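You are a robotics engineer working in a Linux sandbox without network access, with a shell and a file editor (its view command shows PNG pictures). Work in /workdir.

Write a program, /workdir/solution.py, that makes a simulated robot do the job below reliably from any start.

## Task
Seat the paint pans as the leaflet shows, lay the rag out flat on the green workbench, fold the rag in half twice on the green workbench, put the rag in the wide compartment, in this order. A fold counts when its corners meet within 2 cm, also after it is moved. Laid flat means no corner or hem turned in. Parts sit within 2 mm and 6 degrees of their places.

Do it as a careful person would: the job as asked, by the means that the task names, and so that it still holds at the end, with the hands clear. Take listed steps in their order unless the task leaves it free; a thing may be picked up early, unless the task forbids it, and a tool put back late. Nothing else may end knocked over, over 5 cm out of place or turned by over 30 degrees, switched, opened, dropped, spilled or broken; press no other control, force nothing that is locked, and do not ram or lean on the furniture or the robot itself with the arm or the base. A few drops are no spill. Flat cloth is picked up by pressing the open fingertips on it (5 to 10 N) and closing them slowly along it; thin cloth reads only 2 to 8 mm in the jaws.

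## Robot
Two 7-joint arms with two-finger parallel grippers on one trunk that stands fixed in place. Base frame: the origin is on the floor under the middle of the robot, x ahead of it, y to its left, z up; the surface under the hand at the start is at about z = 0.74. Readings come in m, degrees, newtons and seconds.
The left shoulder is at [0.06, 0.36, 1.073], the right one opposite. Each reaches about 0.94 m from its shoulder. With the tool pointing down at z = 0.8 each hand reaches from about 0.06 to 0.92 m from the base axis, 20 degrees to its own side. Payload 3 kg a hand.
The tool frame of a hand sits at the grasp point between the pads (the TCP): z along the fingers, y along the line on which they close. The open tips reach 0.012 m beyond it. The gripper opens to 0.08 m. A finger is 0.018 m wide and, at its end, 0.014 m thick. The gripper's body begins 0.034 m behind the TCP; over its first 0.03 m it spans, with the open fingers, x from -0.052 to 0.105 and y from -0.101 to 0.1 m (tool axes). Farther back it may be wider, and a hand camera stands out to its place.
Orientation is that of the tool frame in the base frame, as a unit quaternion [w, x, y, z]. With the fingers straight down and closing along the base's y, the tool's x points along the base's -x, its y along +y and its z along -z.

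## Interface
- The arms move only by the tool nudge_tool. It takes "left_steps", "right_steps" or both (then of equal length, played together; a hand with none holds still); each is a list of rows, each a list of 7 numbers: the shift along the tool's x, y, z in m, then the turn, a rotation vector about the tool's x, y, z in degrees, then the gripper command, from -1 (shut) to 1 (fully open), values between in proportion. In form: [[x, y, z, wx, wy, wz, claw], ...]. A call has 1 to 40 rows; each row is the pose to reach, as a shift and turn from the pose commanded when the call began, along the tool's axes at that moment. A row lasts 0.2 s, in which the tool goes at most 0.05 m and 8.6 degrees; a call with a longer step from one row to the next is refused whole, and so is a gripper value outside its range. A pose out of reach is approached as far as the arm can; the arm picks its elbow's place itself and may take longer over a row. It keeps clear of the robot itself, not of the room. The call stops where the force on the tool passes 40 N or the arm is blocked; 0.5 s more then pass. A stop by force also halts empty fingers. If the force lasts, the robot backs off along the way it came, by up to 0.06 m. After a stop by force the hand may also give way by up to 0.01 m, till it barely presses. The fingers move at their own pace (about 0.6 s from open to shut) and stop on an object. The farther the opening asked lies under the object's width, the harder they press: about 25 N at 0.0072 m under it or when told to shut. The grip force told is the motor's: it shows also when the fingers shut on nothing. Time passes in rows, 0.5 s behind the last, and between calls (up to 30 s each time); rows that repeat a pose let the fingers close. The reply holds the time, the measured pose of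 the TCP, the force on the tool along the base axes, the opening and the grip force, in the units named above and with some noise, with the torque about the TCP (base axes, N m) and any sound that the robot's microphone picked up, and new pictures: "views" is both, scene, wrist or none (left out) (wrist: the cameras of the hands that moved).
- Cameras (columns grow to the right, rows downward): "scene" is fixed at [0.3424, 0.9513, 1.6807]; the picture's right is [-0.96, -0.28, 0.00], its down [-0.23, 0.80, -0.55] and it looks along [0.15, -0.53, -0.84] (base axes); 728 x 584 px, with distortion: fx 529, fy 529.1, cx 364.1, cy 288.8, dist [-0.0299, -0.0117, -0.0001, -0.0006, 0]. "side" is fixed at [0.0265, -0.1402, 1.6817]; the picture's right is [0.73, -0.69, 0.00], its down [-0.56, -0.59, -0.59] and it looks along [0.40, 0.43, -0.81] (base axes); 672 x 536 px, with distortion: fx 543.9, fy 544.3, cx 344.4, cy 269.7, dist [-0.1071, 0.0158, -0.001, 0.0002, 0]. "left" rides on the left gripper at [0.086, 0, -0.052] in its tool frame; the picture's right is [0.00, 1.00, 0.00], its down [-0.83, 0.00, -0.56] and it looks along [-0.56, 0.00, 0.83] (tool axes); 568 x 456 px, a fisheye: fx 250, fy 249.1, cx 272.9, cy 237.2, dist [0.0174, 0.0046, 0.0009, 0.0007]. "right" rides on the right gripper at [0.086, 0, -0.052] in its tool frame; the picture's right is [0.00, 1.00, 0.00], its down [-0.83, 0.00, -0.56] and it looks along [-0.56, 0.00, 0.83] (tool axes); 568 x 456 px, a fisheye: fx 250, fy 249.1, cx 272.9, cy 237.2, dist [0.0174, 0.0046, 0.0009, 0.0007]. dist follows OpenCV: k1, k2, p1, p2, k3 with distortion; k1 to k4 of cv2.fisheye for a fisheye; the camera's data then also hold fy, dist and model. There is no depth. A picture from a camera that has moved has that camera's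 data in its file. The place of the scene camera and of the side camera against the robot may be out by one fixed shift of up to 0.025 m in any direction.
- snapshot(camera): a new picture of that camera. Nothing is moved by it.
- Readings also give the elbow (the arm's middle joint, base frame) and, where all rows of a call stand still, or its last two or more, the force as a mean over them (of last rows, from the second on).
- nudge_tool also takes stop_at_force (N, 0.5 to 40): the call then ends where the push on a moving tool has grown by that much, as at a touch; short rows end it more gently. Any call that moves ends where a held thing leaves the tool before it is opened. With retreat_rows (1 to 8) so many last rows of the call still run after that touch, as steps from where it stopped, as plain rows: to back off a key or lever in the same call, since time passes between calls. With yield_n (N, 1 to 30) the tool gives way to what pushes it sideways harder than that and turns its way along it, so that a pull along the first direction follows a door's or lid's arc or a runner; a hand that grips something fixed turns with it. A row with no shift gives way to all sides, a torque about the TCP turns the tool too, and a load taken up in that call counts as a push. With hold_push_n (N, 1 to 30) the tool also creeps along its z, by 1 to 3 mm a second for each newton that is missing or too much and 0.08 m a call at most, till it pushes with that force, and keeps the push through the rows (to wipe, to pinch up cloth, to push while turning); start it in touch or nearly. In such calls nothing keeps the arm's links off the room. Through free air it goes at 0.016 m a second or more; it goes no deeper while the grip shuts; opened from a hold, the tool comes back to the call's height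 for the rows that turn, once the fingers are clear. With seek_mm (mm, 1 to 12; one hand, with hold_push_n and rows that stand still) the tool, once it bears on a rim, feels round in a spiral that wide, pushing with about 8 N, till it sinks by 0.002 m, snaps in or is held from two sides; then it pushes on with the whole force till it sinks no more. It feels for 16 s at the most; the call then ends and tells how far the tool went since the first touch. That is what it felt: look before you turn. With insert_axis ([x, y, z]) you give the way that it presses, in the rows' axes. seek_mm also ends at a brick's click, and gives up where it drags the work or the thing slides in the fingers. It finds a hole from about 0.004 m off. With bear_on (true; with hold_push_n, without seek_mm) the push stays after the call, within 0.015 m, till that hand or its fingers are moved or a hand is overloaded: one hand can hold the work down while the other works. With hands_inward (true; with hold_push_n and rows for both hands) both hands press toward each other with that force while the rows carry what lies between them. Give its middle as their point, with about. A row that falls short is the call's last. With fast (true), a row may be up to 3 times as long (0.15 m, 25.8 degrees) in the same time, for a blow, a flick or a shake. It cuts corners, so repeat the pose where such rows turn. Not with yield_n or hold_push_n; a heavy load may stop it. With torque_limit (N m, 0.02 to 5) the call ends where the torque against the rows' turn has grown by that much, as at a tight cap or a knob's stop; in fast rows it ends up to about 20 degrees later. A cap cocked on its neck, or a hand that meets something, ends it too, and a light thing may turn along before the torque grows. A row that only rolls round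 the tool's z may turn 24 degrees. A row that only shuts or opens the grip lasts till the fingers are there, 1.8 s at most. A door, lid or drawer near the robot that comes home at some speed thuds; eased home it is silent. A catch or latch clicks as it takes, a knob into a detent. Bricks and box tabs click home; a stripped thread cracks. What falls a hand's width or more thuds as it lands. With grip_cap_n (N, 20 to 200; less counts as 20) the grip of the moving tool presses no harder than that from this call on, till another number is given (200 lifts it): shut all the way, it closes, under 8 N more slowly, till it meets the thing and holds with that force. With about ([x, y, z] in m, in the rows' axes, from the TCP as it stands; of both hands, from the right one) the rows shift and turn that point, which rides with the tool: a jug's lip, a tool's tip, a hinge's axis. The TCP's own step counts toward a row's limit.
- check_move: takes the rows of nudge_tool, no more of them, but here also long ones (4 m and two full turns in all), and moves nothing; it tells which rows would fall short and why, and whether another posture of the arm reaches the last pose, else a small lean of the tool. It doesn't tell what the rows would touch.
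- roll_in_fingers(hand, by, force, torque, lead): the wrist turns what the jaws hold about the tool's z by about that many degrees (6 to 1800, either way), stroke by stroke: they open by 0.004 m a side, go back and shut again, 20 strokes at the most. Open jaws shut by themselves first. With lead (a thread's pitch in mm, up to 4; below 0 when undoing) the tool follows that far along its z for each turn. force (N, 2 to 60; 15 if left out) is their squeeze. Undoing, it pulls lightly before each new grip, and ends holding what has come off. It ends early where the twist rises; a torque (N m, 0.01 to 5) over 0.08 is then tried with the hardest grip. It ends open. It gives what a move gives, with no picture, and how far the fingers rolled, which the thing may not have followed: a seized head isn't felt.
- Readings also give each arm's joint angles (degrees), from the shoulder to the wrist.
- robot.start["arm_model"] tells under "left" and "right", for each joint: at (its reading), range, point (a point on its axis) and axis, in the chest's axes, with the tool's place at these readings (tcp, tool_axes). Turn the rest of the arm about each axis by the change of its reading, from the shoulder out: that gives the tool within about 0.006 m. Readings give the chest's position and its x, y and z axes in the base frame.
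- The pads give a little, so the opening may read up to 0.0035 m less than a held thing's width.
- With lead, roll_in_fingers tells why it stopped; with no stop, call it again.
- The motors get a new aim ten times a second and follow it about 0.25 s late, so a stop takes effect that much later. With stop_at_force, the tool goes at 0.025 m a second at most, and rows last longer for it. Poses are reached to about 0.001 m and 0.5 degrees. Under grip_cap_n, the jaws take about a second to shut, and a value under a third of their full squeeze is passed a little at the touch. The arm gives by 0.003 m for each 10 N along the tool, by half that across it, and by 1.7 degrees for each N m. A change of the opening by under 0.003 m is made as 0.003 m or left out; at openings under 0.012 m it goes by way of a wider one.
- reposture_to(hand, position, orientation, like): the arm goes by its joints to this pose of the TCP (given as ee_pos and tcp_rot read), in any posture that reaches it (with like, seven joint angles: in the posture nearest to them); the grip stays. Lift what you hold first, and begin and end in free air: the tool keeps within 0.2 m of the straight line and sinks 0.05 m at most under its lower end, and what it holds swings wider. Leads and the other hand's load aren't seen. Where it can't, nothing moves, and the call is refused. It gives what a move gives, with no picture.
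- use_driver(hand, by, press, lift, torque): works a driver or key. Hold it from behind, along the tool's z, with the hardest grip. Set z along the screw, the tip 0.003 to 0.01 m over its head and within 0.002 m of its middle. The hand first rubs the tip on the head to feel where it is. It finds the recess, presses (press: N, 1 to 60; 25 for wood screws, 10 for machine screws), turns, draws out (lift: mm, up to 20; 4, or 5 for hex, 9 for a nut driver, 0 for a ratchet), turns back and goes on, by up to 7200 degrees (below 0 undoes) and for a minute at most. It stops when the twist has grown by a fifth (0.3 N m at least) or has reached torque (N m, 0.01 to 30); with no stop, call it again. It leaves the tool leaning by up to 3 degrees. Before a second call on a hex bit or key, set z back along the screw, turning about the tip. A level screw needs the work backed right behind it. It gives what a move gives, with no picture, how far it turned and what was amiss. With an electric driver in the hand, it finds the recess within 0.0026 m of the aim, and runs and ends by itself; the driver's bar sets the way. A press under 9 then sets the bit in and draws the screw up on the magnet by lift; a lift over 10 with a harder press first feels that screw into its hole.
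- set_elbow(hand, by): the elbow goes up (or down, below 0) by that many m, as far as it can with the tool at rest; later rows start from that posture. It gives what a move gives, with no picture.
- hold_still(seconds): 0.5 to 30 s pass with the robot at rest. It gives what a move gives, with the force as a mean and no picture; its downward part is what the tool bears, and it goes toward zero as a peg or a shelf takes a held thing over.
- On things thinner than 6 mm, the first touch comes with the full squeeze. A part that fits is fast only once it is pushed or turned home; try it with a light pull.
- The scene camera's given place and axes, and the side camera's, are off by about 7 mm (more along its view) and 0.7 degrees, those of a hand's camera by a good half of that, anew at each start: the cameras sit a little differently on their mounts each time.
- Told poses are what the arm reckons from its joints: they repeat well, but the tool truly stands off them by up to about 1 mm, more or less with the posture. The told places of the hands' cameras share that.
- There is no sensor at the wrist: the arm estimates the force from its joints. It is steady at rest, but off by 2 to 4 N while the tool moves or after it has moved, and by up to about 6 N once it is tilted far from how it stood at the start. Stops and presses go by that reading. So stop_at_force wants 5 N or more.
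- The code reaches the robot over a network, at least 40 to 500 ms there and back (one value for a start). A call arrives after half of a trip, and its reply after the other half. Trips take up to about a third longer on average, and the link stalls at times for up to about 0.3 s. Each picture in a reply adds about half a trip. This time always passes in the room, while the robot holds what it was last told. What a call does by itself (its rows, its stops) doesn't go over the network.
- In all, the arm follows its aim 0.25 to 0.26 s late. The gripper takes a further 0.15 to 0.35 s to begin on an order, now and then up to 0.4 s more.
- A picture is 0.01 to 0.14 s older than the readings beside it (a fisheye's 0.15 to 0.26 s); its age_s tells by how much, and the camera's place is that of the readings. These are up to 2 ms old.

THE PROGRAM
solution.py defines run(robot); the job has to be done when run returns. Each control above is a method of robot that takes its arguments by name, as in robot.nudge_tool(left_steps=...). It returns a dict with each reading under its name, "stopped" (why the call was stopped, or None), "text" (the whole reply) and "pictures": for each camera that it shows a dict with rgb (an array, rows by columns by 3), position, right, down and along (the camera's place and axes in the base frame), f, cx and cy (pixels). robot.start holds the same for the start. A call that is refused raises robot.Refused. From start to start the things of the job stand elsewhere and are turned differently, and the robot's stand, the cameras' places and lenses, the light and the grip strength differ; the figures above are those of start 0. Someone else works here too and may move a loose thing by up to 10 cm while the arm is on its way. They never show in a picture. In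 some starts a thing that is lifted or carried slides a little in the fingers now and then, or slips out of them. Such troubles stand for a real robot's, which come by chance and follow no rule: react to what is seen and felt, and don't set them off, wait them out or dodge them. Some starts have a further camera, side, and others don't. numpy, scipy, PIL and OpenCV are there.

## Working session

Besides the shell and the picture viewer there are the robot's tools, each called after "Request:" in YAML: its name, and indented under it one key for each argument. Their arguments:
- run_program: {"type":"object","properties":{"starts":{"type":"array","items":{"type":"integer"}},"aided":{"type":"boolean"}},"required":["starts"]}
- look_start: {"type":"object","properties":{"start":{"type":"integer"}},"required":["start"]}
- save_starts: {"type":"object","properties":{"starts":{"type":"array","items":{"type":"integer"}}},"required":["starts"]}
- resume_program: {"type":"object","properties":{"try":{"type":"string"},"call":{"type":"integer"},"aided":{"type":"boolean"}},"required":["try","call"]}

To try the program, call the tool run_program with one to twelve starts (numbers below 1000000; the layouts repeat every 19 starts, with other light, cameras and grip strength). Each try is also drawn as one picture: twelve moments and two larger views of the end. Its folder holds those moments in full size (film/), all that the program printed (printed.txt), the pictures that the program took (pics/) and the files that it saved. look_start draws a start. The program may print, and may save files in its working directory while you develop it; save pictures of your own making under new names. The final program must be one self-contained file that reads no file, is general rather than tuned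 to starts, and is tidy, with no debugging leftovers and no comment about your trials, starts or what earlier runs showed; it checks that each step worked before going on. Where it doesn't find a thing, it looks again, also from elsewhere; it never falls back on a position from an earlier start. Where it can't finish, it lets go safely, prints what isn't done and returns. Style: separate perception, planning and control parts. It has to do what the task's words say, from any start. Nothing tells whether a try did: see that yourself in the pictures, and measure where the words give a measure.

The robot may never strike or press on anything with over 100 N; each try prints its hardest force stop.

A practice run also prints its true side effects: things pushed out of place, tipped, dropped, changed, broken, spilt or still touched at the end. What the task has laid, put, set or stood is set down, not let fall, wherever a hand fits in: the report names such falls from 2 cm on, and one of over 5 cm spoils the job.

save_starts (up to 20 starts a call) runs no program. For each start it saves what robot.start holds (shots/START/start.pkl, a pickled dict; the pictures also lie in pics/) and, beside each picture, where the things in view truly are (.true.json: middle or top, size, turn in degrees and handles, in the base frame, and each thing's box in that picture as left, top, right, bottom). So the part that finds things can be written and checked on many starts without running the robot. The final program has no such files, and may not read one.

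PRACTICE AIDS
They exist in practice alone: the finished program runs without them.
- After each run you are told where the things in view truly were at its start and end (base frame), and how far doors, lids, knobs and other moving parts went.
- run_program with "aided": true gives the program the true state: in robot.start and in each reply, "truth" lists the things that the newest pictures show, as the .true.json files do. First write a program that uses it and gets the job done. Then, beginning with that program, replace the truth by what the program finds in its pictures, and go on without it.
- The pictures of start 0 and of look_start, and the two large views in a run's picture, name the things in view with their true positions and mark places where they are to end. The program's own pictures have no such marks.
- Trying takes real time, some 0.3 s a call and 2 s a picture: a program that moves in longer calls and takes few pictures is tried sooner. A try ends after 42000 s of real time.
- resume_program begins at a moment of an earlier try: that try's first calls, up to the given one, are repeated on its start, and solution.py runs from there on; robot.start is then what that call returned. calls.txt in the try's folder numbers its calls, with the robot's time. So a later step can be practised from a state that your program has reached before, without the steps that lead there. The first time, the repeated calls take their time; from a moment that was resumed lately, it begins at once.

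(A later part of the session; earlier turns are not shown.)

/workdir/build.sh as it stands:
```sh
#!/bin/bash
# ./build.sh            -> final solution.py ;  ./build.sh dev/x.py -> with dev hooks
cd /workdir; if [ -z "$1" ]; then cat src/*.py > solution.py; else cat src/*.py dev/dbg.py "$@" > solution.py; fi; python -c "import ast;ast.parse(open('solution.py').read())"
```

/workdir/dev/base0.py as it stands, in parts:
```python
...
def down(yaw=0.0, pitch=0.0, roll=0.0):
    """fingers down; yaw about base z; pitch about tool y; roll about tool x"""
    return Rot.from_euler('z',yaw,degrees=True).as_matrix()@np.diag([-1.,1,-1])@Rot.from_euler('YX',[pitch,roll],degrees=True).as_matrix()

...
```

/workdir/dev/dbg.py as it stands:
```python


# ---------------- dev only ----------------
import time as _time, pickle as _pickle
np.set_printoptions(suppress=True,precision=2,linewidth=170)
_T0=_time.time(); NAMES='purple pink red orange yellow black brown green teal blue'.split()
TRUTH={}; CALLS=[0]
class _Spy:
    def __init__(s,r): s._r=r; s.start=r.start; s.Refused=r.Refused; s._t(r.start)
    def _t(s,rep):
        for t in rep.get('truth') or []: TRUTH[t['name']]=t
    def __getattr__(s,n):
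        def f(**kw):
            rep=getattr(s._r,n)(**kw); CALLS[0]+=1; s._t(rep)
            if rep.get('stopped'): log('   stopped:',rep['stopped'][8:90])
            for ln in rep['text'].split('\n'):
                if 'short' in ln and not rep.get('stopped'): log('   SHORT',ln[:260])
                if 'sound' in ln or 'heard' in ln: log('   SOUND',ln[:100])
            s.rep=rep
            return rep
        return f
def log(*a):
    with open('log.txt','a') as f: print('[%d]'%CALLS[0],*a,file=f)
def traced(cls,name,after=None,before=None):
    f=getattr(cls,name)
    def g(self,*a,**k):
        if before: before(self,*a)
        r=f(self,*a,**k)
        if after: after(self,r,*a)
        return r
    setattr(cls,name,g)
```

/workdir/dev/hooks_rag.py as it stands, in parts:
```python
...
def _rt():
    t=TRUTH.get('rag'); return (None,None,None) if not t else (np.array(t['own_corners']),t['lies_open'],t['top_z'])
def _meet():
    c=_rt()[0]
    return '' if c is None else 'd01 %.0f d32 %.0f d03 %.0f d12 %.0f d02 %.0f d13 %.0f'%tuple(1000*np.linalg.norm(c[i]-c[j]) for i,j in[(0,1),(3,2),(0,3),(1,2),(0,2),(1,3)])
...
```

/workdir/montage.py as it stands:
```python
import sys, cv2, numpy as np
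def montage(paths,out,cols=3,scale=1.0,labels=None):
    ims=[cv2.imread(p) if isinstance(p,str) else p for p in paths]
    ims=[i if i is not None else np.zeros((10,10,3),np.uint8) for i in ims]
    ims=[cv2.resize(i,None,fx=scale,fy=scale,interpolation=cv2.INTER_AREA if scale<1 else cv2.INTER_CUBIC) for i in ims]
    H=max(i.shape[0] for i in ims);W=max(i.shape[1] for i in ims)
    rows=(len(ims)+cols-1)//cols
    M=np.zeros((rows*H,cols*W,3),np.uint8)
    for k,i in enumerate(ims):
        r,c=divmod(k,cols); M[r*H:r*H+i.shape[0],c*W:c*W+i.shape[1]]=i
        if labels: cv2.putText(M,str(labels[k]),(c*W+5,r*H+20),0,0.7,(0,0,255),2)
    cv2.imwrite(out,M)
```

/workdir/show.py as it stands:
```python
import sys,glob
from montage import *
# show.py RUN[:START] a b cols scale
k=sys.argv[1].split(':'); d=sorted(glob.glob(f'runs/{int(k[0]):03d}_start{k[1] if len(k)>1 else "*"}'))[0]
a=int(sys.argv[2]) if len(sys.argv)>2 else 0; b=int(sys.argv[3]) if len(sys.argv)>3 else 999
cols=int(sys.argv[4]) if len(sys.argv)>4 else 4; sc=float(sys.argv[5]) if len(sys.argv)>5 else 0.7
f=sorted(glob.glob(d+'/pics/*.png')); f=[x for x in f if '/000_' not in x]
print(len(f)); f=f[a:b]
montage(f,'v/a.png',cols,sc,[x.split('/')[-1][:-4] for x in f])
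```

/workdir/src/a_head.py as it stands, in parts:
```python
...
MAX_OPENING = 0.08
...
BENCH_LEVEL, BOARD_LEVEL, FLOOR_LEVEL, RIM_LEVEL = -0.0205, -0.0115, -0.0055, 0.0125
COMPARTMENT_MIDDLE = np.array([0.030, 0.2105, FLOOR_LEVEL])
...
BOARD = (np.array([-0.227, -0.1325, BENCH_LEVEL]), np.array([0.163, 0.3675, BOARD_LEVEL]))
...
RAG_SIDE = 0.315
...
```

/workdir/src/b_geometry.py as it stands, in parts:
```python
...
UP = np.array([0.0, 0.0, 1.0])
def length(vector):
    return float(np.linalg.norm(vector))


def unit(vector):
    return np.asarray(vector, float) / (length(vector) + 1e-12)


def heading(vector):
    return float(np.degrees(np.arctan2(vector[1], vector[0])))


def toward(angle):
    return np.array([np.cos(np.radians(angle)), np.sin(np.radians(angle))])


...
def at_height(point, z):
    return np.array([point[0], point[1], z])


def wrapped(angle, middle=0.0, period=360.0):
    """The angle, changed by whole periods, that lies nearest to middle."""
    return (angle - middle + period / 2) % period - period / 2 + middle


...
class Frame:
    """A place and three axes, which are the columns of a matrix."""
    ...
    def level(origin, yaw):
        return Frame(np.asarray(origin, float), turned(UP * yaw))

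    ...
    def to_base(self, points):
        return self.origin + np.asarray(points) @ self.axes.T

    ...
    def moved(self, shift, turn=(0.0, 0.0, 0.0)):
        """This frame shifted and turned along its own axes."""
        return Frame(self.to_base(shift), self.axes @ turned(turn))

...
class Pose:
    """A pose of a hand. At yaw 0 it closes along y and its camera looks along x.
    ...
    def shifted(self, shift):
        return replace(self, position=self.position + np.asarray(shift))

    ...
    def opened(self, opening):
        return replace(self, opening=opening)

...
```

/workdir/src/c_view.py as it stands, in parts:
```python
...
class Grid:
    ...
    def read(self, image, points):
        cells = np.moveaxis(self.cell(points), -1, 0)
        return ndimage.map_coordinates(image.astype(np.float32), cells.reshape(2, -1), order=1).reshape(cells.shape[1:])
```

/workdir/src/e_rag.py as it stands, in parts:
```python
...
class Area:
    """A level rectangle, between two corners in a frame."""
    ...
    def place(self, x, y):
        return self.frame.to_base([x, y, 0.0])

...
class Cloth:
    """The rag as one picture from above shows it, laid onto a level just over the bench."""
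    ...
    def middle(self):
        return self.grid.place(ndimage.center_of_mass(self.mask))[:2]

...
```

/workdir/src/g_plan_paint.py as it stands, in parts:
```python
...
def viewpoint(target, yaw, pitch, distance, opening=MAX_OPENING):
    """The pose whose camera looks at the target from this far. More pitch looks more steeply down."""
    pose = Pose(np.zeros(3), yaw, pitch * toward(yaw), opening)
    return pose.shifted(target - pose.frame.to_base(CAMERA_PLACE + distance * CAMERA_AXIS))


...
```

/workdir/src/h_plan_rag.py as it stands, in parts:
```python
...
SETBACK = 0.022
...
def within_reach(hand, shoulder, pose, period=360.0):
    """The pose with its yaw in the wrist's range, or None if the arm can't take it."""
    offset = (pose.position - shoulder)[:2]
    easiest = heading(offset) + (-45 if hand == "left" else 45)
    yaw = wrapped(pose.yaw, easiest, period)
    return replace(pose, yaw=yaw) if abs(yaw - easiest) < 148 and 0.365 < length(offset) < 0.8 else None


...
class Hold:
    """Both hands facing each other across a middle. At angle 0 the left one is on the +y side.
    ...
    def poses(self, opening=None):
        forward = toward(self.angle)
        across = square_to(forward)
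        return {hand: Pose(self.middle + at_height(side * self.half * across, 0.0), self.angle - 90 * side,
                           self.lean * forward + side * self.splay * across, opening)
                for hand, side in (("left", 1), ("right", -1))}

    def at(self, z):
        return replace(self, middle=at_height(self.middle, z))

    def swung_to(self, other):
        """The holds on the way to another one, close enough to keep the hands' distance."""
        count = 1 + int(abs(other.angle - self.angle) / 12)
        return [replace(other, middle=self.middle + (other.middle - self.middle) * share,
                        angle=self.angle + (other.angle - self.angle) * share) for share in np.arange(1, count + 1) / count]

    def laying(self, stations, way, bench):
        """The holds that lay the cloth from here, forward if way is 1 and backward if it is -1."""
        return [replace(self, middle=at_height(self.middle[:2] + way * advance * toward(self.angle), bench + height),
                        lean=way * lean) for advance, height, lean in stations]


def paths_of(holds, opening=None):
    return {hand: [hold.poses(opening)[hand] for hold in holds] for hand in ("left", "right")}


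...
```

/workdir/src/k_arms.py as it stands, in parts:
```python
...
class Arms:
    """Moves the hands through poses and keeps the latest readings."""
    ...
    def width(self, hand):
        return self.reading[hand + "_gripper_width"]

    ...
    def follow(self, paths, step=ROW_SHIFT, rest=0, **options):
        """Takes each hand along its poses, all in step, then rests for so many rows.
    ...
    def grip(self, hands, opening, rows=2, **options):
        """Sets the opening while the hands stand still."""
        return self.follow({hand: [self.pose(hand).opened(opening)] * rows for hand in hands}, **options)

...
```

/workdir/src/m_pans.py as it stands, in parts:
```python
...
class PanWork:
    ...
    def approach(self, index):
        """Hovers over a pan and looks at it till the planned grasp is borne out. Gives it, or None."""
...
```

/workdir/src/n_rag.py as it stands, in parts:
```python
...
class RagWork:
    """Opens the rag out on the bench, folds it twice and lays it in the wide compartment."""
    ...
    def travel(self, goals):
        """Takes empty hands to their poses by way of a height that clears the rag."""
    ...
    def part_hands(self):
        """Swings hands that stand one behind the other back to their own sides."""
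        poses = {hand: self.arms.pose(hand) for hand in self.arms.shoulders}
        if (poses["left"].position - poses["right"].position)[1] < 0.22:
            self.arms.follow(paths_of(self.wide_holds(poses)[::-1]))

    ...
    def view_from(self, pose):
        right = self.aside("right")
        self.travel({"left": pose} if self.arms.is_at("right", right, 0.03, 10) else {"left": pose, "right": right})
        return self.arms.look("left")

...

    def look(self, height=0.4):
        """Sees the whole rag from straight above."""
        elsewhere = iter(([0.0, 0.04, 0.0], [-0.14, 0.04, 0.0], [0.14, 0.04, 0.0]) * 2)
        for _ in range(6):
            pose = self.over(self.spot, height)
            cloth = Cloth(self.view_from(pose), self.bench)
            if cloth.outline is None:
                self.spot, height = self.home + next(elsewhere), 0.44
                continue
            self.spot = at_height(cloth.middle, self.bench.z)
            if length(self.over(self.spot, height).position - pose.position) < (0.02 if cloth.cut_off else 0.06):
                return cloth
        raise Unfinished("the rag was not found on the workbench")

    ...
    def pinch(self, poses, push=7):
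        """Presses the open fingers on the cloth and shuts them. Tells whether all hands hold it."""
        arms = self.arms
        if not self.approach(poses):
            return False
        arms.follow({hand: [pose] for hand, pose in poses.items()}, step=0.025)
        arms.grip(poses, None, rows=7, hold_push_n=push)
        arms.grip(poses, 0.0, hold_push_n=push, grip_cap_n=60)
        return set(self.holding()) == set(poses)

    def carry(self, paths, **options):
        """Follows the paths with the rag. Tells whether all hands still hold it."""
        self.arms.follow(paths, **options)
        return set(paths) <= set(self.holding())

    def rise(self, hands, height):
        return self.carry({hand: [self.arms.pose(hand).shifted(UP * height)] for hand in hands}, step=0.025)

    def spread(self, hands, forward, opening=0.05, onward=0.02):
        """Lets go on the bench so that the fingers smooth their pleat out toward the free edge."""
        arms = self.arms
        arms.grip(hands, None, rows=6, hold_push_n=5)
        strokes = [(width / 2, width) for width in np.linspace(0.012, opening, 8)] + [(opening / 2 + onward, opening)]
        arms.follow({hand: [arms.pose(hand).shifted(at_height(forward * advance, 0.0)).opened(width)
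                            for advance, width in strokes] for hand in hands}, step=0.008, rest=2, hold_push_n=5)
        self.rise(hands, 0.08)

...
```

```bash
cd /workdir && cat > src/i_plan_fold.py <<'E'


# ======================================================================================
# Planning: folding and stowing the rag
# ======================================================================================

@dataclass(frozen=True)
class Fold:
    """A fold made by pinching both ends of its line, letting the halves hang and laying them down.

    The stations of the lay count from the middle of where the folded rag is to lie.
    """
    layers: int
    angle: float
    way: int
    opening: float
    push: float
    splay: float
    stations: tuple

    @property
    def sides(self):
        """The lengths of the folded rag along the fold and across it."""
        return RAG_SIDE / self.layers, RAG_SIDE / 2


FOLDS = (Fold(1, 0.0, 1, 0.05, 7, 0.0, ((-0.15, 0.18, 0), (-0.13, 0.16, 0), (-0.05, 0.125, 0), (0.02, 0.06, 10), (0.07, 0.03, 20))),
         Fold(2, -90.0, -1, 0.08, 8, 12.0, ((-0.15, 0.18, 0), (-0.13, 0.15, 0), (-0.05, 0.115, 0), (0.02, 0.06, 10), (0.07, 0.035, 18))))
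RELEASE = ((0.005, 0.0, 0.02), (0.015, 0.002, 0.03), (0.02, 0.005, 0.03), (0.05, 0.03, 0.03))  # advance, rise, opening
STOW_LAY = ((-0.1, 0.17, 0), (-0.08, 0.13, 0), (-0.03, 0.10, 0), (0.02, 0.055, 0), (0.045, 0.03, 0))
LAYER = 0.002


def side_middles(cloth):
    quad = cloth.quad()
    return (quad + np.roll(quad, 1, axis=0)) / 2


def plan_fold(cloth, fold, z):
    """The hold on the two ends of the line along which the rag is halved."""
    middles = side_middles(cloth)
    holds = [Hold(at_height((a + b) / 2, z), wrapped(heading(a - b) - 90, fold.angle / 2, 180), length(a - b) / 2 - SETBACK, fold.splay)
             for a, b in (middles[::2], middles[1::2])]
    return min(holds, key=lambda hold: hold.half if fold.layers > 1 else abs(hold.angle))


def plan_lift(cloth, forward, shoulder, z):
    """The pose that takes the folded rag by the middle of the fold that faces forward, and the way that fold faces."""
    middles = side_middles(cloth)
    k = int(np.argmax(middles @ forward))
    outward = unit(middles[k] - middles[k - 2])
    pose = Pose(at_height(middles[k] - 0.034 * outward, z), heading(outward) - 90, opening=MAX_OPENING)
    return within_reach("left", shoulder, pose, period=180), outward
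E
python - <<'E'
p='/workdir/src/n_rag.py'; s=open(p).read()
s=s.replace('''    def look(self, height=0.4):''','''    def look(self, layers=1, height=0.4):''').replace("cloth = Cloth(self.view_from(pose), self.bench)","cloth = Cloth(self.view_from(pose), self.bench, layers * LAYER)")
s+='''
    # Folding.

    def fold(self, cloth, fold):
        """Halves the rag. Gives the way in which the new fold faces, or None if the hands lost it."""
        taken = plan_fold(cloth, fold, self.bench.z + self.TOUCH_HEIGHT + (fold.layers - 1) * LAYER)
        if not self.pinch(taken.poses(fold.opening), fold.push):
            return None
        over = replace(taken, middle=self.home, angle=wrapped(self.board.yaw, taken.angle, 90))
        forward = fold.way * toward(over.angle)
        holds = over.laying(fold.stations, fold.way, self.bench.z)
        lifted = taken.at(holds[0].middle[2])
        if not (self.carry(paths_of([lifted]), step=0.015) and self.carry(paths_of(lifted.swung_to(holds[0])), step=0.02, rest=5)
                and self.carry(paths_of(holds[1:]), step=0.015)):
            return None
        self.release(holds[-1].poses(), forward)
        self.part_hands()
        self.spot = self.home
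        return forward

    def release(self, poses, forward):
        """Opens the fingers a little while drawing them off the fold, which then drops flat."""
        self.arms.follow({hand: [pose.shifted(at_height(advance * forward, rise)).opened(opening) for advance, rise, opening in RELEASE]
                          for hand, pose in poses.items()}, step=0.01)
        self.rise(poses, 0.07)

    def stow(self, cloth, forward, tray):
        pose, outward = plan_lift(cloth, forward, self.arms.shoulders["left"], self.bench.z + self.TOUCH_HEIGHT + 3 * LAYER)
        if not self.pinch({"left": pose}, 9):
            return False
        floor = tray.moved(COMPARTMENT_MIDDLE)
        way = wrapped(floor.yaw, heading(outward), 90)
        path = [Pose(floor.origin + at_height(advance * toward(way), height), pose.yaw + way - heading(outward), lean * toward(way))
                for advance, height, lean in STOW_LAY]
        if not (self.carry({"left": [pose.at(path[0].position[2])]}, step=0.015) and self.carry({"left": path[:1]}, step=0.025, rest=5)
                and self.carry({"left": path[1:]}, step=0.012)):
            return False
        self.spread(["left"], toward(way), 0.079, 0.0)
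        return True
'''
open(p,'w').write(s)
E
cat > dev/x_common.py <<'E'
FOLD=1
def _resume(robot,tray=(.547,.4305,.7605)):
    robot=_Spy(robot); arms=Arms(robot)
    for h,m in (('left',-70),('right',70)): arms.yaws[h]=m; arms.yaws[h]=arms.pose(h).yaw
    board=Frame.level(tray,0); r=RagWork(arms,board)
    r.bench=Area(board.moved([0,BOARD[0][1],BENCH_LEVEL]),np.array([-.262,-.493]),np.array([.548,0])); r.spot=r.home=r.bench.place(max(.585-tray[0],-.022),-.283)
    return arms,r
def _state(tag):
    c,o,top=_rt(); log(tag,'top %.0f'%((top-.74)*1e3),_meet(),'corners',np.round((c-[0,0,.74])*1e3).astype(int).tolist())
def _peek(r,target,yaw=0.,pitch=0.,dist=.2):
    r.travel({'left':viewpoint(np.asarray(target),yaw,pitch,dist)}); return r.arms.look('left')
E
cat > dev/x1.py <<'E'
def run(robot):
    arms,r=_resume(robot); c=r.look(); _state('flat')
    f=r.fold(c,FOLDS[0]); c=r.look(2); _state('fold1')
    f=r.fold(c,FOLDS[1]); c=r.look(4,.3); _state('fold2'); _peek(r,at_height(c.middle,.745),0,-10)
    r.stow(c,f,r.board); m=r.board.to_base(COMPARTMENT_MIDDLE); r.view_from(r.over(m,.3)); _state('stowed'); _peek(r,m,0,-10)
E
./build.sh dev/hooks_rag.py dev/x_common.py dev/x1.py
```

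```text
(no output)
```

Request:
resume_program:
  try: "027_start1"
  call: 100
  aided: true

```text
start 1: the program ran to its end; ended at 373 s after 39 calls; force stops 0; side effects: none; picture: runs/029_start1/film.png
truly, at the start (base frame, m): yellow paint pan middle [0.408, 0.63, 0.756], turned 1.0 degrees; orange paint pan middle [0.33, 0.54, 0.756], turned 36.0 degrees; red paint pan middle [0.408, 0.466, 0.756], turned 0.0 degrees; pink paint pan middle [0.315, 0.387, 0.755], turned 90.0 degrees; purple paint pan middle [0.321, 0.699, 0.756], turned -43.0 degrees; blue paint pan middle [0.408, 0.384, 0.756], turned 3.0 degrees; teal paint pan middle [0.408, 0.548, 0.756], turned -3.0 degrees; green paint pan middle [0.345, 0.466, 0.756], turned -1.0 degrees; brown paint pan middle [0.345, 0.63, 0.756], turned 0.0 degrees; black paint pan middle [0.377, 0.76, 0.756], turned 108.0 degrees; rag middle [0.515, 0.011, 0.767], its own corners [[0.563, 0.024, 0.741], [0.497, 0.104, 0.741], [0.566, 0.063, 0.797], [0.497, -0.11, 0.741]], 21% lying open; green workbench top [0.707, 0.518, 0.74], turned 90.0 degrees; wide compartment top [0.577, 0.641, 0.755], turned 90.0 degrees; paint board middle [0.515, 0.548, 0.75], turned -90.0 degrees; sketch box middle [0.577, 0.548, 0.761], turned -90.0 degrees
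truly, at the end (base frame, m): yellow paint pan middle [0.408, 0.63, 0.756], turned 1.0 degrees; orange paint pan middle [0.33, 0.54, 0.756], turned 36.0 degrees; red paint pan middle [0.408, 0.466, 0.756], turned 0.0 degrees; pink paint pan middle [0.315, 0.387, 0.755], turned 90.0 degrees; purple paint pan middle [0.321, 0.699, 0.756], turned -43.0 degrees; blue paint pan middle [0.408, 0.384, 0.756], turned 3.0 degrees; teal paint pan middle [0.408, 0.548, 0.756], turned -3.0 degrees; green paint pan middle [0.345, 0.466, 0.756], turned -1.0 degrees; brown paint pan middle [0.345, 0.63, 0.756], turned 0.0 degrees; black paint pan middle [0.377, 0.76, 0.756], turned 108.0 degrees; rag middle [0.588, 0.033, 0.748], its own corners [[0.513, -0.041, 0.746], [0.52, -0.043, 0.745], [0.52, -0.045, 0.747], [0.508, -0.023, 0.746]], 24% lying open; green workbench top [0.707, 0.518, 0.74], turned 90.0 degrees; wide compartment top [0.577, 0.641, 0.755], turned 90.0 degrees; paint board middle [0.515, 0.548, 0.75], turned -90.0 degrees; sketch box middle [0.577, 0.548, 0.761], turned -90.0 degrees; paint leaflet middle [0.828, 0.502, 0.873], turned -92.0 degrees
```

```bash
cd /workdir; cut -c1-260 runs/029_start1/log.txt; python show.py 29 0 9 3 0.9
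```

```text
[2] look 0 size 1.02 sides [315 315 323 316]  open 1.0 0.748 d01 313 d32 309 d03 314 d12 314 d02 445 d13 439 t 277.0
[2] flat top 8 d01 313 d32 309 d03 314 d12 314 d02 445 d13 439 corners [[782, 170, 6], [783, -143, 1], [469, -146, 1], [468, 163, 1]]
[7]   pinch True l [631 151 759] y-90 w2.7 z754 r [ 631 -120  759] y90 w2.7 z754  c0@152 c1@154
[14] look 1 size 0.52 sides [157 318 160 320]  open 0.53 0.754 d01 316 d32 311 d03 9 d12 6 d02 318 d13 309 t 311.0
[14] fold1 top 14 d01 316 d32 311 d03 9 d12 6 d02 318 d13 309 corners [[519, 170, 1], [521, -146, 1], [516, -148, 3], [513, 163, 1]]
[19]   pinch True l [654  14 761] y-180 w4.2 z756 r [539  13 761] y0 w4.8 z757  c3@205 c3@152
[21]    SHORT left hand out of reach, approached as far as the arm can: row 8 (row 8: the arm would meet the other arm; short by 0.016 m and 0.0 degrees)
[22]    SHORT right hand out of reach, approached as far as the arm can: row 15 (row 15: the arm would meet the other arm; short by 0.011 m and 1.0 degrees)
[23]    SHORT right hand out of reach, approached as far as the arm can: row 3 (row 3: the arm would meet the other arm; short by 0.004 m and 0.0 degrees)
[27] look 2 size 0.26 sides [167 166 159 163]  open 0.28 0.761 d01 9 d32 31 d03 19 d12 4 d02 13 d13 28 t 350.5
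[27] fold2 top 21 d01 9 d32 31 d03 19 d12 4 d02 13 d13 28 corners [[512, -63, 2], [517, -71, 1], [516, -75, 2], [507, -45, 4]]
[34]   pinch True l [596  57 765] y-0 w4.4 z756  c3@136
[37] stowed top 41 d01 7 d32 25 d03 19 d12 3 d02 8 d13 23 corners [[513, -41, 6], [520, -43, 5], [520, -45, 7], [508, -23, 6]]
7
```

View /workdir/v/a.png

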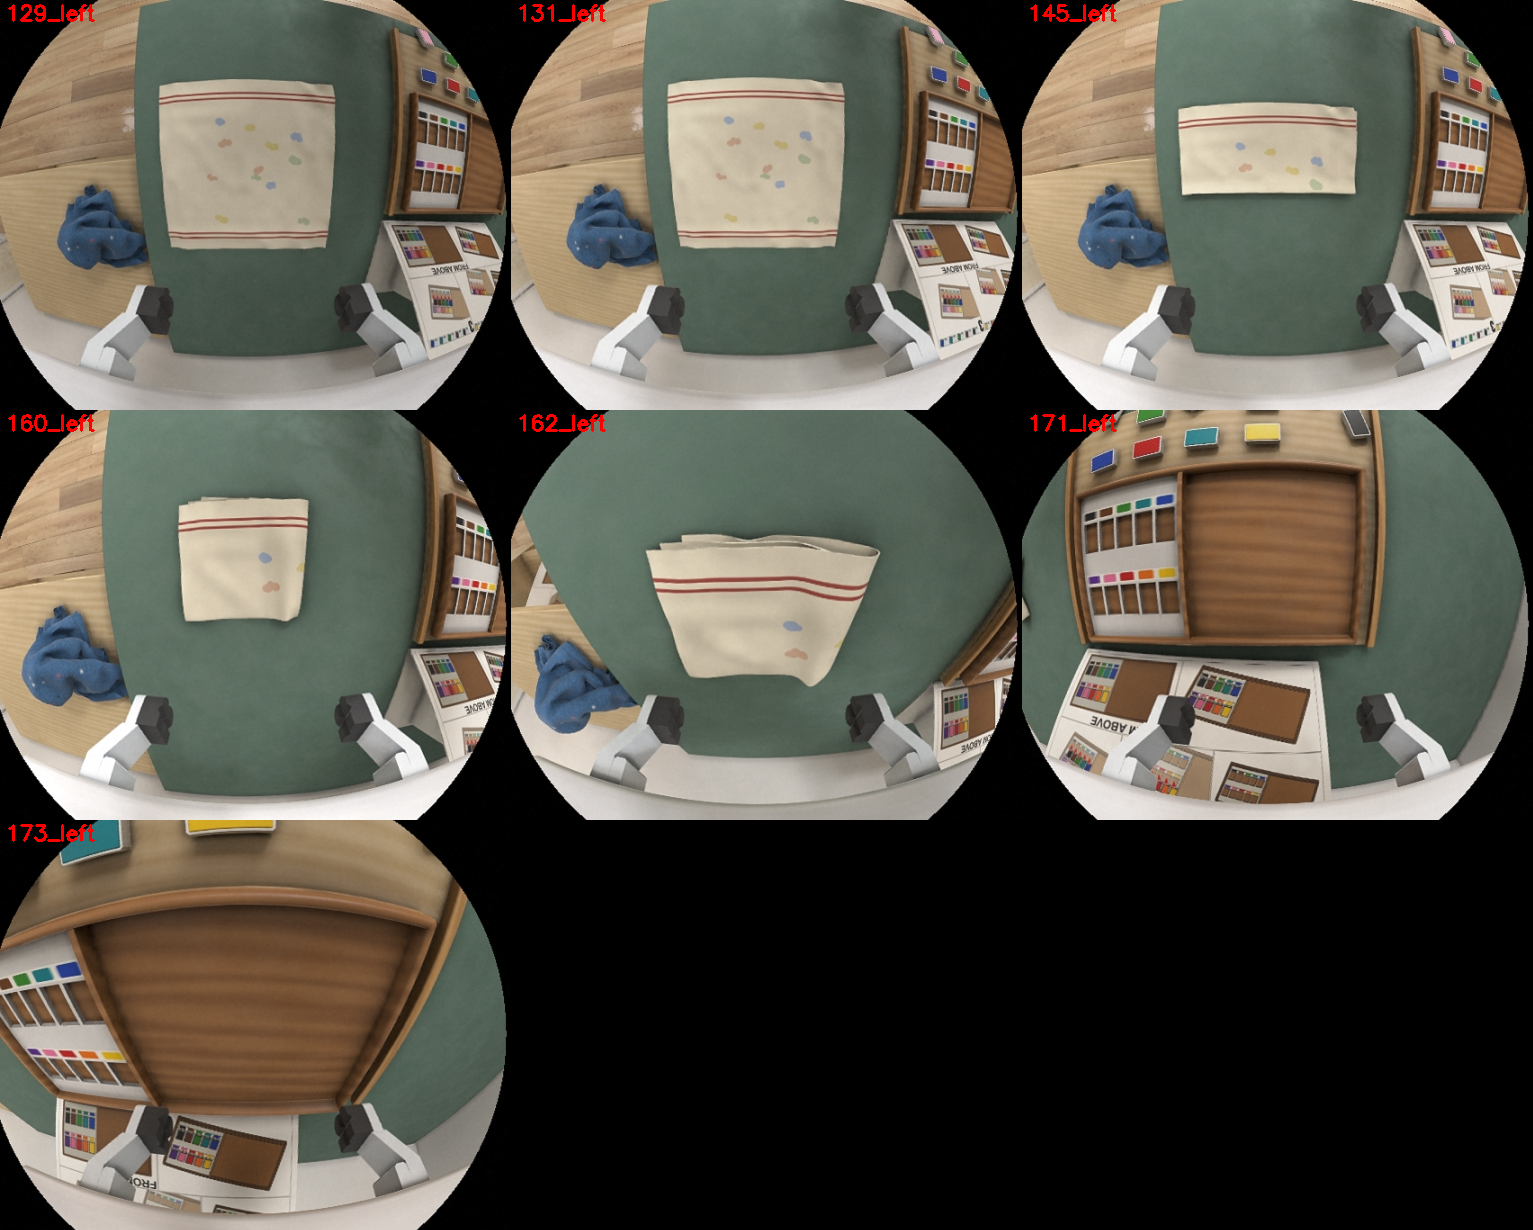

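```bash
cd /workdir && sed -n '100,122p' runs/029_start1/calls.txt | tr '\n' ';'; cat > dev/x2.py <<'E'
def _trial(r,dy,opening,push,rows,setback=.022,cap=60):
    arms=r.arms; H=['left','right']; arms.look('left'); c=_rt()[0]
    x0=c[:,0].mean(); y0=c[:,1].mean()+dy
    hold=Hold(np.array([x0+.0785,y0,.761]),-90.,.0785-setback,12.); P=hold.poses(opening)
    if not _D: r.approach(P); _D.append(1)
    arms.follow({h:[P[h].shifted(UP*.03),P[h]] for h in H},step=.025)
    arms.grip(H,None,rows=7,hold_push_n=push)
    if rows: arms.follow({h:[arms.pose(h).opened(w) for w in np.linspace(opening,.014,rows+1)[1:]] for h in H},hold_push_n=push,grip_cap_n=cap)
    arms.grip(H,0.,hold_push_n=push,grip_cap_n=cap)
    arms.look('right'); d=(_rt()[0]-c)*1e3
    log('== dy',dy,'open',opening,'push',push,'rows',rows,'sb',setback,'w %.1f %.1f'%(arms.width('left')*1e3,arms.width('right')*1e3),'top %.0f %.0f  bottom %.0f %.0f'%(-d[0,1],d[1,1],-d[3,1],d[2,1]),'dx',np.round(d[:,0]))
    arms.grip(H,None,rows=3,hold_push_n=push)
    arms.follow({h:[arms.pose(h).opened(w) for w in np.linspace(.014,opening,rows or 6)] for h in H},hold_push_n=push,rest=2)
    arms.follow({h:[arms.pose(h).shifted(UP*.03)] for h in H},step=.02); arms.look('right'); _state('back')
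_D=[]
def run(robot):
    arms,r=_resume(robot)
    _trial(r,0,.08,8,14)
    _trial(r,.05,.08,8,0)
    _trial(r,-.05,.08,12,14)
    _trial(r,.025,.08,5,14)
    _trial(r,-.025,.06,8,10)
E
./build.sh dev/hooks_rag.py dev/x_common.py dev/x2.py
```

```text
100 275.3 s snapshot;101 277.0 s nudge_tool;102 277.1 s snapshot;103 281.5 s nudge_tool;104 283.3 s nudge_tool;105 284.5 s nudge_tool;106 286.6 s nudge_tool;107 292.4 s nudge_tool;108 295.4 s nudge_tool;109 299.0 s nudge_tool;110 303.6 s nudge_tool;111 305.8 s nudge_tool;112 307.2 s nudge_tool;113 311.0 s nudge_tool;114 311.2 s snapshot;115 316.0 s nudge_tool;116 321.0 s nudge_tool;117 322.5 s nudge_tool;118 324.5 s nudge_tool;119 330.3 s nudge_tool;120 333.1 s nudge_tool;121 335.8 s nudge_tool;122 339.8 s nudge_tool;
```

Request:
resume_program:
  try: "029_start1"
  call: 114
  aided: true

```text
start 1: the program ran to its end; ended at 433 s after 51 calls; force stops 0; side effects: none; picture: runs/030_start1/film.png
truly, at the start (base frame, m): yellow paint pan middle [0.408, 0.63, 0.756], turned 1.0 degrees; orange paint pan middle [0.33, 0.54, 0.756], turned 36.0 degrees; red paint pan middle [0.408, 0.466, 0.756], turned 0.0 degrees; pink paint pan middle [0.315, 0.387, 0.755], turned 90.0 degrees; purple paint pan middle [0.321, 0.699, 0.756], turned -43.0 degrees; blue paint pan middle [0.408, 0.384, 0.756], turned 3.0 degrees; teal paint pan middle [0.408, 0.548, 0.756], turned -3.0 degrees; green paint pan middle [0.345, 0.466, 0.756], turned -1.0 degrees; brown paint pan middle [0.345, 0.63, 0.756], turned 0.0 degrees; black paint pan middle [0.377, 0.76, 0.756], turned 108.0 degrees; rag middle [0.515, 0.011, 0.767], its own corners [[0.563, 0.024, 0.741], [0.497, 0.104, 0.741], [0.566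, 0.063, 0.797], [0.497, -0.11, 0.741]], 21% lying open; green workbench top [0.707, 0.518, 0.74], turned 90.0 degrees; wide compartment top [0.577, 0.641, 0.755], turned 90.0 degrees; paint board middle [0.515, 0.548, 0.75], turned -90.0 degrees; sketch box middle [0.577, 0.548, 0.761], turned -90.0 degrees
truly, at the end (base frame, m): yellow paint pan middle [0.408, 0.63, 0.756], turned 1.0 degrees; orange paint pan middle [0.33, 0.54, 0.756], turned 36.0 degrees; red paint pan middle [0.408, 0.466, 0.756], turned 0.0 degrees; pink paint pan middle [0.315, 0.387, 0.755], turned 90.0 degrees; purple paint pan middle [0.321, 0.699, 0.756], turned -43.0 degrees; blue paint pan middle [0.408, 0.384, 0.756], turned 3.0 degrees; teal paint pan middle [0.408, 0.548, 0.756], turned -3.0 degrees; green paint pan middle [0.345, 0.466, 0.756], turned -1.0 degrees; brown paint pan middle [0.345, 0.63, 0.756], turned 0.0 degrees; black paint pan middle [0.377, 0.76, 0.756], turned 108.0 degrees; rag middle [0.585, 0.031, 0.742], its own corners [[0.492, 0.177, 0.741], [0.536, -0.134, 0.741], [0.535, -0.135, 0.743], [0.491, 0.167, 0.742]], 50% lying open; green workbench top [0.707, 0.518, 0.74], turned 90.0 degrees; wide compartment top [0.577, 0.641, 0.755], turned 90.0 degrees; blue t-shirt middle [0.765, -0.329, 0.735], its own corners (two of the hem, then the upper outer ends) [[0.77, -0.248, 0.702], [0.788, -0.324, 0.701], [0.667, -0.345, 0.701], [0.838, -0.268, 0.703]], the middle of its top edge [0.712, -0.421, 0.702], 17% lying open
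```

```bash
cd /workdir; cut -c1-200 runs/030_start1/log.txt; python - <<'E'
import glob
from montage import *
f=sorted(glob.glob('runs/030_start1/pics/*_right.png')); f=[x for x in f if '/000_' not in x]
montage(f[:6],'v/a.png',3,.9,[x.split('/')[-1][:-4] for x in f[:6]])
E
```

```text
[4]    SHORT left hand out of reach, approached as far as the arm can: row 4 (row 4: the arm would meet the other arm; short by 0.01 m and 0.0 degrees)
[8] == dy 0 open 0.08 push 8 rows 14 sb 0.022 w 5.5 5.3 top 36 36  bottom 40 36 dx [-6.  0.  0. -2.]
[12] back top 14 d01 315 d32 307 d03 11 d12 6 d02 318 d13 304 corners [[516, 173, 1], [523, -142, 1], [518, -145, 3], [513, 162, 2]]
[14]    stopped: in row 5 (left hand): the arm was blocked (forearm on the other arm); the commande
[16]    stopped: in row 2 (right hand): the arm was blocked; the commanded pose is now the measured
[17] == dy 0.05 open 0.08 push 8 rows 0 sb 0.022 w 0.0 0.0 top -0 0  bottom -0 0 dx [0. 0. 0. 0.]
[21] back top 11 d01 316 d32 308 d03 12 d12 6 d02 319 d13 305 corners [[516, 179, 1], [521, -137, 1], [516, -140, 3], [512, 168, 2]]
[24]    stopped: in row 5 (left hand): the arm was blocked (forearm on the other arm); the commande
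[25]    stopped: in row 14 (right hand): the held thing left the tool; the commanded pose is now th
[27] == dy -0.05 open 0.08 push 12 rows 14 sb 0.022 w 4.2 4.2 top 38 36  bottom 37 37 dx [-9.  4.  7. -7.]
[31] back top 12 d01 313 d32 305 d03 10 d12 3 d02 315 d13 303 corners [[508, 177, 1], [530, -135, 1], [528, -137, 3], [506, 167, 2]]
[33]    stopped: in row 1 (left hand): the arm was blocked (forearm on the other arm); the commande
[35]    stopped: in row 14 (left hand): the arm was blocked (forearm on the other arm); the command
[37] == dy 0.025 open 0.08 push 5 rows 14 sb 0.022 w 9.2 5.0 top 35 29  bottom 34 29 dx [-15.  -5.  -3. -14.]
[41] back top 11 d01 312 d32 305 d03 9 d12 3 d02 314 d13 303 corners [[496, 178, 1], [528, -132, 1], [528, -134, 3], [495, 169, 2]]
[47] == dy -0.025 open 0.06 push 8 rows 10 sb 0.022 w 4.6 3.8 top 29 26  bottom 30 28 dx [-3.  6.  4. -3.]
[51] back top 11 d01 314 d32 305 d03 10 d12 2 d02 315 d13 304 corners [[492, 177, 1], [536, -134, 1], [535, -135, 3], [491, 167, 2]]
```

View /workdir/v/a.png

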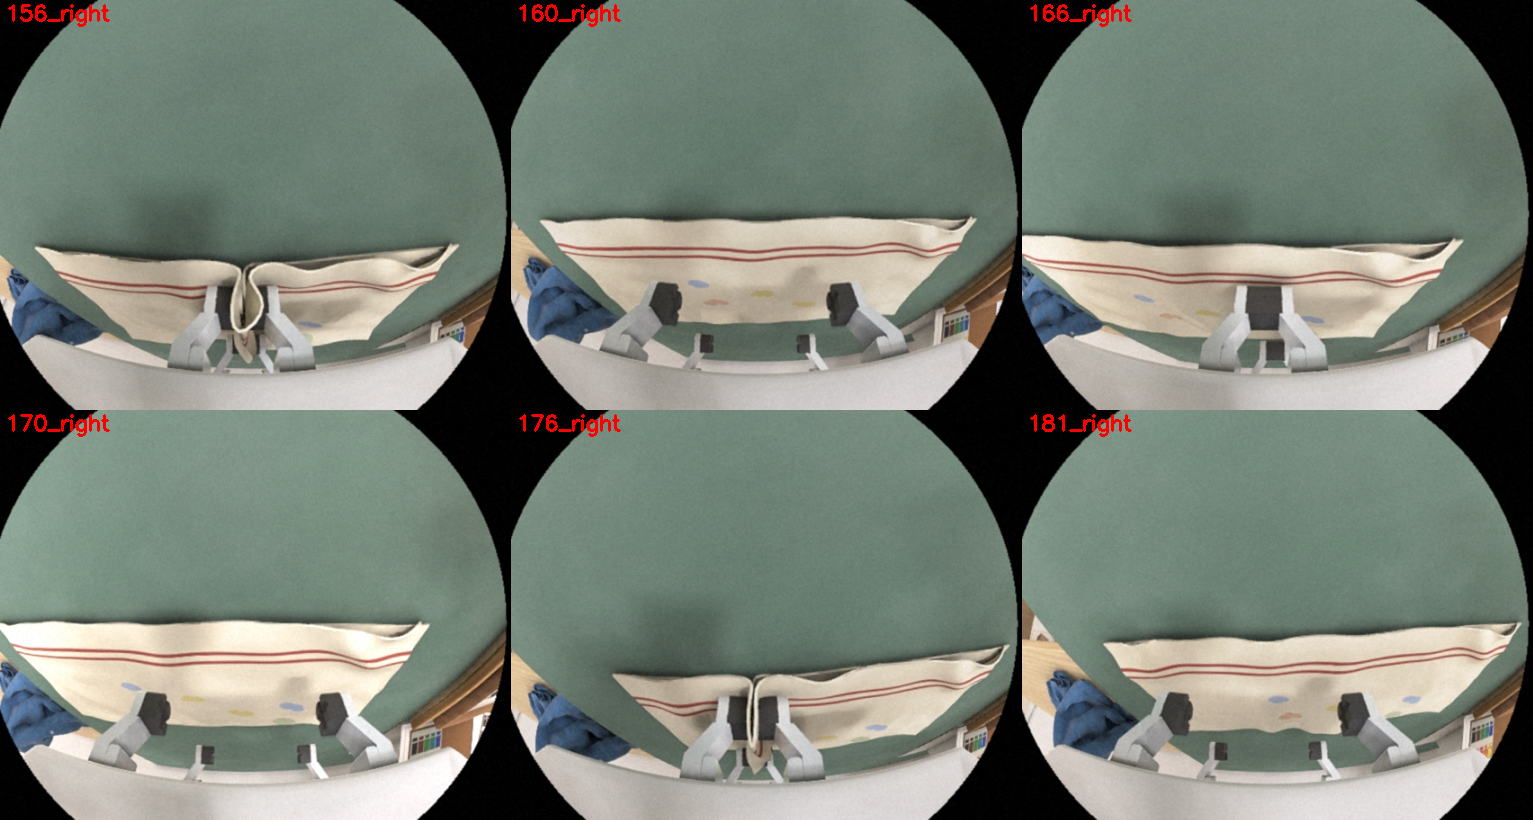

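```bash
cd /workdir
python - <<'E'
p='/workdir/src/i_plan_fold.py'; s=open(p).read()
s=s.replace("Fold(1, 0.0, 1, 0.05,","Fold(1, -60.0, 1, 0.05,").replace("Fold(2, -90.0, -1, 0.08,","Fold(2, 0.0, 1, 0.07,")
s=s.replace("wrapped(heading(a - b) - 90, fold.angle / 2, 180)","wrapped(heading(a - b) - 90, 0.0, 180)")
s=s.replace("middles[k] - 0.034 * outward, z), heading(outward) - 90, opening=MAX_OPENING)","middles[k] - LIFT_INSIDE * outward, z), heading(outward) - 90, opening=LIFT_OPENING)")
s=s.replace("LAYER = 0.002","LAYER = 0.002\nLIFT_OPENING, LIFT_INSIDE = 0.07, 0.047")
open(p,'w').write(s)
p='/workdir/src/n_rag.py'; s=open(p).read()
s=s.replace('''        arms.grip(poses, 0.0, hold_push_n=push, grip_cap_n=60)
''','''        widths = np.arange(0.014, max(pose.opening for pose in poses.values()), 0.0048)[::-1]
        arms.follow({hand: [arms.pose(hand).opened(width) for width in widths] for hand in poses}, hold_push_n=push, grip_cap_n=60)
        arms.grip(poses, 0.0, hold_push_n=push, grip_cap_n=60)
''')
s=s.replace("over = replace(taken, middle=self.home, angle=wrapped(self.board.yaw, taken.angle, 90))","target = self.home - 0.05 * self.board.axes[:, 0]\n        over = replace(taken, middle=target, angle=self.board.yaw + fold.angle)")
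s=s.replace('''        self.part_hands()
        self.spot = self.home
        return forward

    def release''','''        self.part_hands()
        self.spot = target
        return forward

    def release''')
s=s.replace("strokes = [(width / 2, width) for width in np.linspace(0.012, opening, 8)]","strokes = [(width / 2, width) for width in np.linspace(0.012, opening, round(opening / 0.006))]")
s=s.replace('self.spread(["left"], toward(way), 0.079, 0.0)','self.spread(["left"], toward(way), LIFT_OPENING + 0.004, 0.0)')
open(p,'w').write(s)
E
sed -i 's/STOW_LAY = .*/STOW_LAY = ((-0.09, 0.16, 0), (-0.08, 0.125, 0), (-0.055, 0.095, 0), (-0.02, 0.055, 0), (-0.003, 0.028, 0))/' src/i_plan_fold.py
./build.sh dev/hooks_rag.py dev/x_common.py dev/x1.py
```

```text
(no output)
```

Request:
resume_program:
  try: "027_start1"
  call: 100
  aided: true

```text
start 1: the program ran to its end; ended at 384 s after 43 calls; force stops 0; side effects: none; picture: runs/031_start1/film.png
truly, at the start (base frame, m): yellow paint pan middle [0.408, 0.63, 0.756], turned 1.0 degrees; orange paint pan middle [0.33, 0.54, 0.756], turned 36.0 degrees; red paint pan middle [0.408, 0.466, 0.756], turned 0.0 degrees; pink paint pan middle [0.315, 0.387, 0.755], turned 90.0 degrees; purple paint pan middle [0.321, 0.699, 0.756], turned -43.0 degrees; blue paint pan middle [0.408, 0.384, 0.756], turned 3.0 degrees; teal paint pan middle [0.408, 0.548, 0.756], turned -3.0 degrees; green paint pan middle [0.345, 0.466, 0.756], turned -1.0 degrees; brown paint pan middle [0.345, 0.63, 0.756], turned 0.0 degrees; black paint pan middle [0.377, 0.76, 0.756], turned 108.0 degrees; rag middle [0.515, 0.011, 0.767], its own corners [[0.563, 0.024, 0.741], [0.497, 0.104, 0.741], [0.566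, 0.063, 0.797], [0.497, -0.11, 0.741]], 21% lying open; green workbench top [0.707, 0.518, 0.74], turned 90.0 degrees; wide compartment top [0.577, 0.641, 0.755], turned 90.0 degrees; paint board middle [0.515, 0.548, 0.75], turned -90.0 degrees; sketch box middle [0.577, 0.548, 0.761], turned -90.0 degrees
truly, at the end (base frame, m): yellow paint pan middle [0.408, 0.63, 0.756], turned 1.0 degrees; orange paint pan middle [0.33, 0.54, 0.756], turned 36.0 degrees; red paint pan middle [0.408, 0.466, 0.756], turned 0.0 degrees; pink paint pan middle [0.315, 0.387, 0.755], turned 90.0 degrees; purple paint pan middle [0.321, 0.699, 0.756], turned -43.0 degrees; blue paint pan middle [0.408, 0.384, 0.756], turned 3.0 degrees; teal paint pan middle [0.408, 0.548, 0.756], turned -3.0 degrees; green paint pan middle [0.345, 0.466, 0.756], turned -1.0 degrees; brown paint pan middle [0.345, 0.63, 0.756], turned 0.0 degrees; black paint pan middle [0.377, 0.76, 0.756], turned 108.0 degrees; rag middle [0.58, 0.023, 0.749], its own corners [[0.513, 0.092, 0.741], [0.5, 0.094, 0.741], [0.498, 0.095, 0.742], [0.531, 0.097, 0.742]], 23% lying open; green workbench top [0.707, 0.518, 0.74], turned 90.0 degrees; wide compartment top [0.577, 0.641, 0.755], turned 90.0 degrees; paint board middle [0.515, 0.548, 0.75], turned -90.0 degrees; sketch box middle [0.577, 0.548, 0.761], turned -90.0 degrees; paint leaflet middle [0.828, 0.502, 0.873], turned -92.0 degrees
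```

```bash
cd /workdir; cut -c1-200 runs/031_start1/log.txt; python show.py 31 2 9 3 0.9
```

```text
[2] look 0 size 1.02 sides [315 315 322 316]  open 1.0 0.748 d01 313 d32 309 d03 314 d12 314 d02 445 d13 439 t 277.0
[2] flat top 8 d01 313 d32 309 d03 314 d12 314 d02 445 d13 439 corners [[782, 170, 6], [783, -143, 1], [469, -146, 1], [468, 163, 1]]
[8]   pinch True l [631 151 759] y-90 w2.3 z754 r [ 631 -120  759] y90 w2.3 z754  c0@153 c1@154
[12]    SHORT left hand out of reach, approached as far as the arm can: row 6 (row 6: the arm is stretched; short by 0.007 m and 0.0 degrees)
[16] look 1 size 0.51 sides [317 159 320 156]  open 0.52 0.751 d01 316 d32 312 d03 7 d12 4 d02 318 d13 310 t 314.4
[16] fold1 top 11 d01 316 d32 312 d03 7 d12 4 d02 318 d13 310 corners [[637, 150, 1], [362, -6, 1], [359, -4, 3], [630, 150, 2]]
[22]   pinch True l [511  58 761] y-60 w4.6 z756 r [568 -40 761] y120 w4.0 z756  c3@151 c3@200
[30] look 2 size 0.26 sides [160 153 164 168]  open 0.24 0.782 d01 13 d32 33 d03 18 d12 4 d02 16 d13 31 t 353.2
[30] fold2 top 42 d01 13 d32 33 d03 18 d12 4 d02 16 d13 31 corners [[499, 93, 1], [486, 96, 1], [484, 99, 2], [517, 97, 2]]
[38]   pinch True l [599  26 765] y-89 w7.3 z756  c3@109
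[41] stowed top 46 d01 13 d32 33 d03 19 d12 2 d02 15 d13 31 corners [[513, 92, 1], [500, 94, 1], [498, 95, 2], [531, 97, 2]]
7
```

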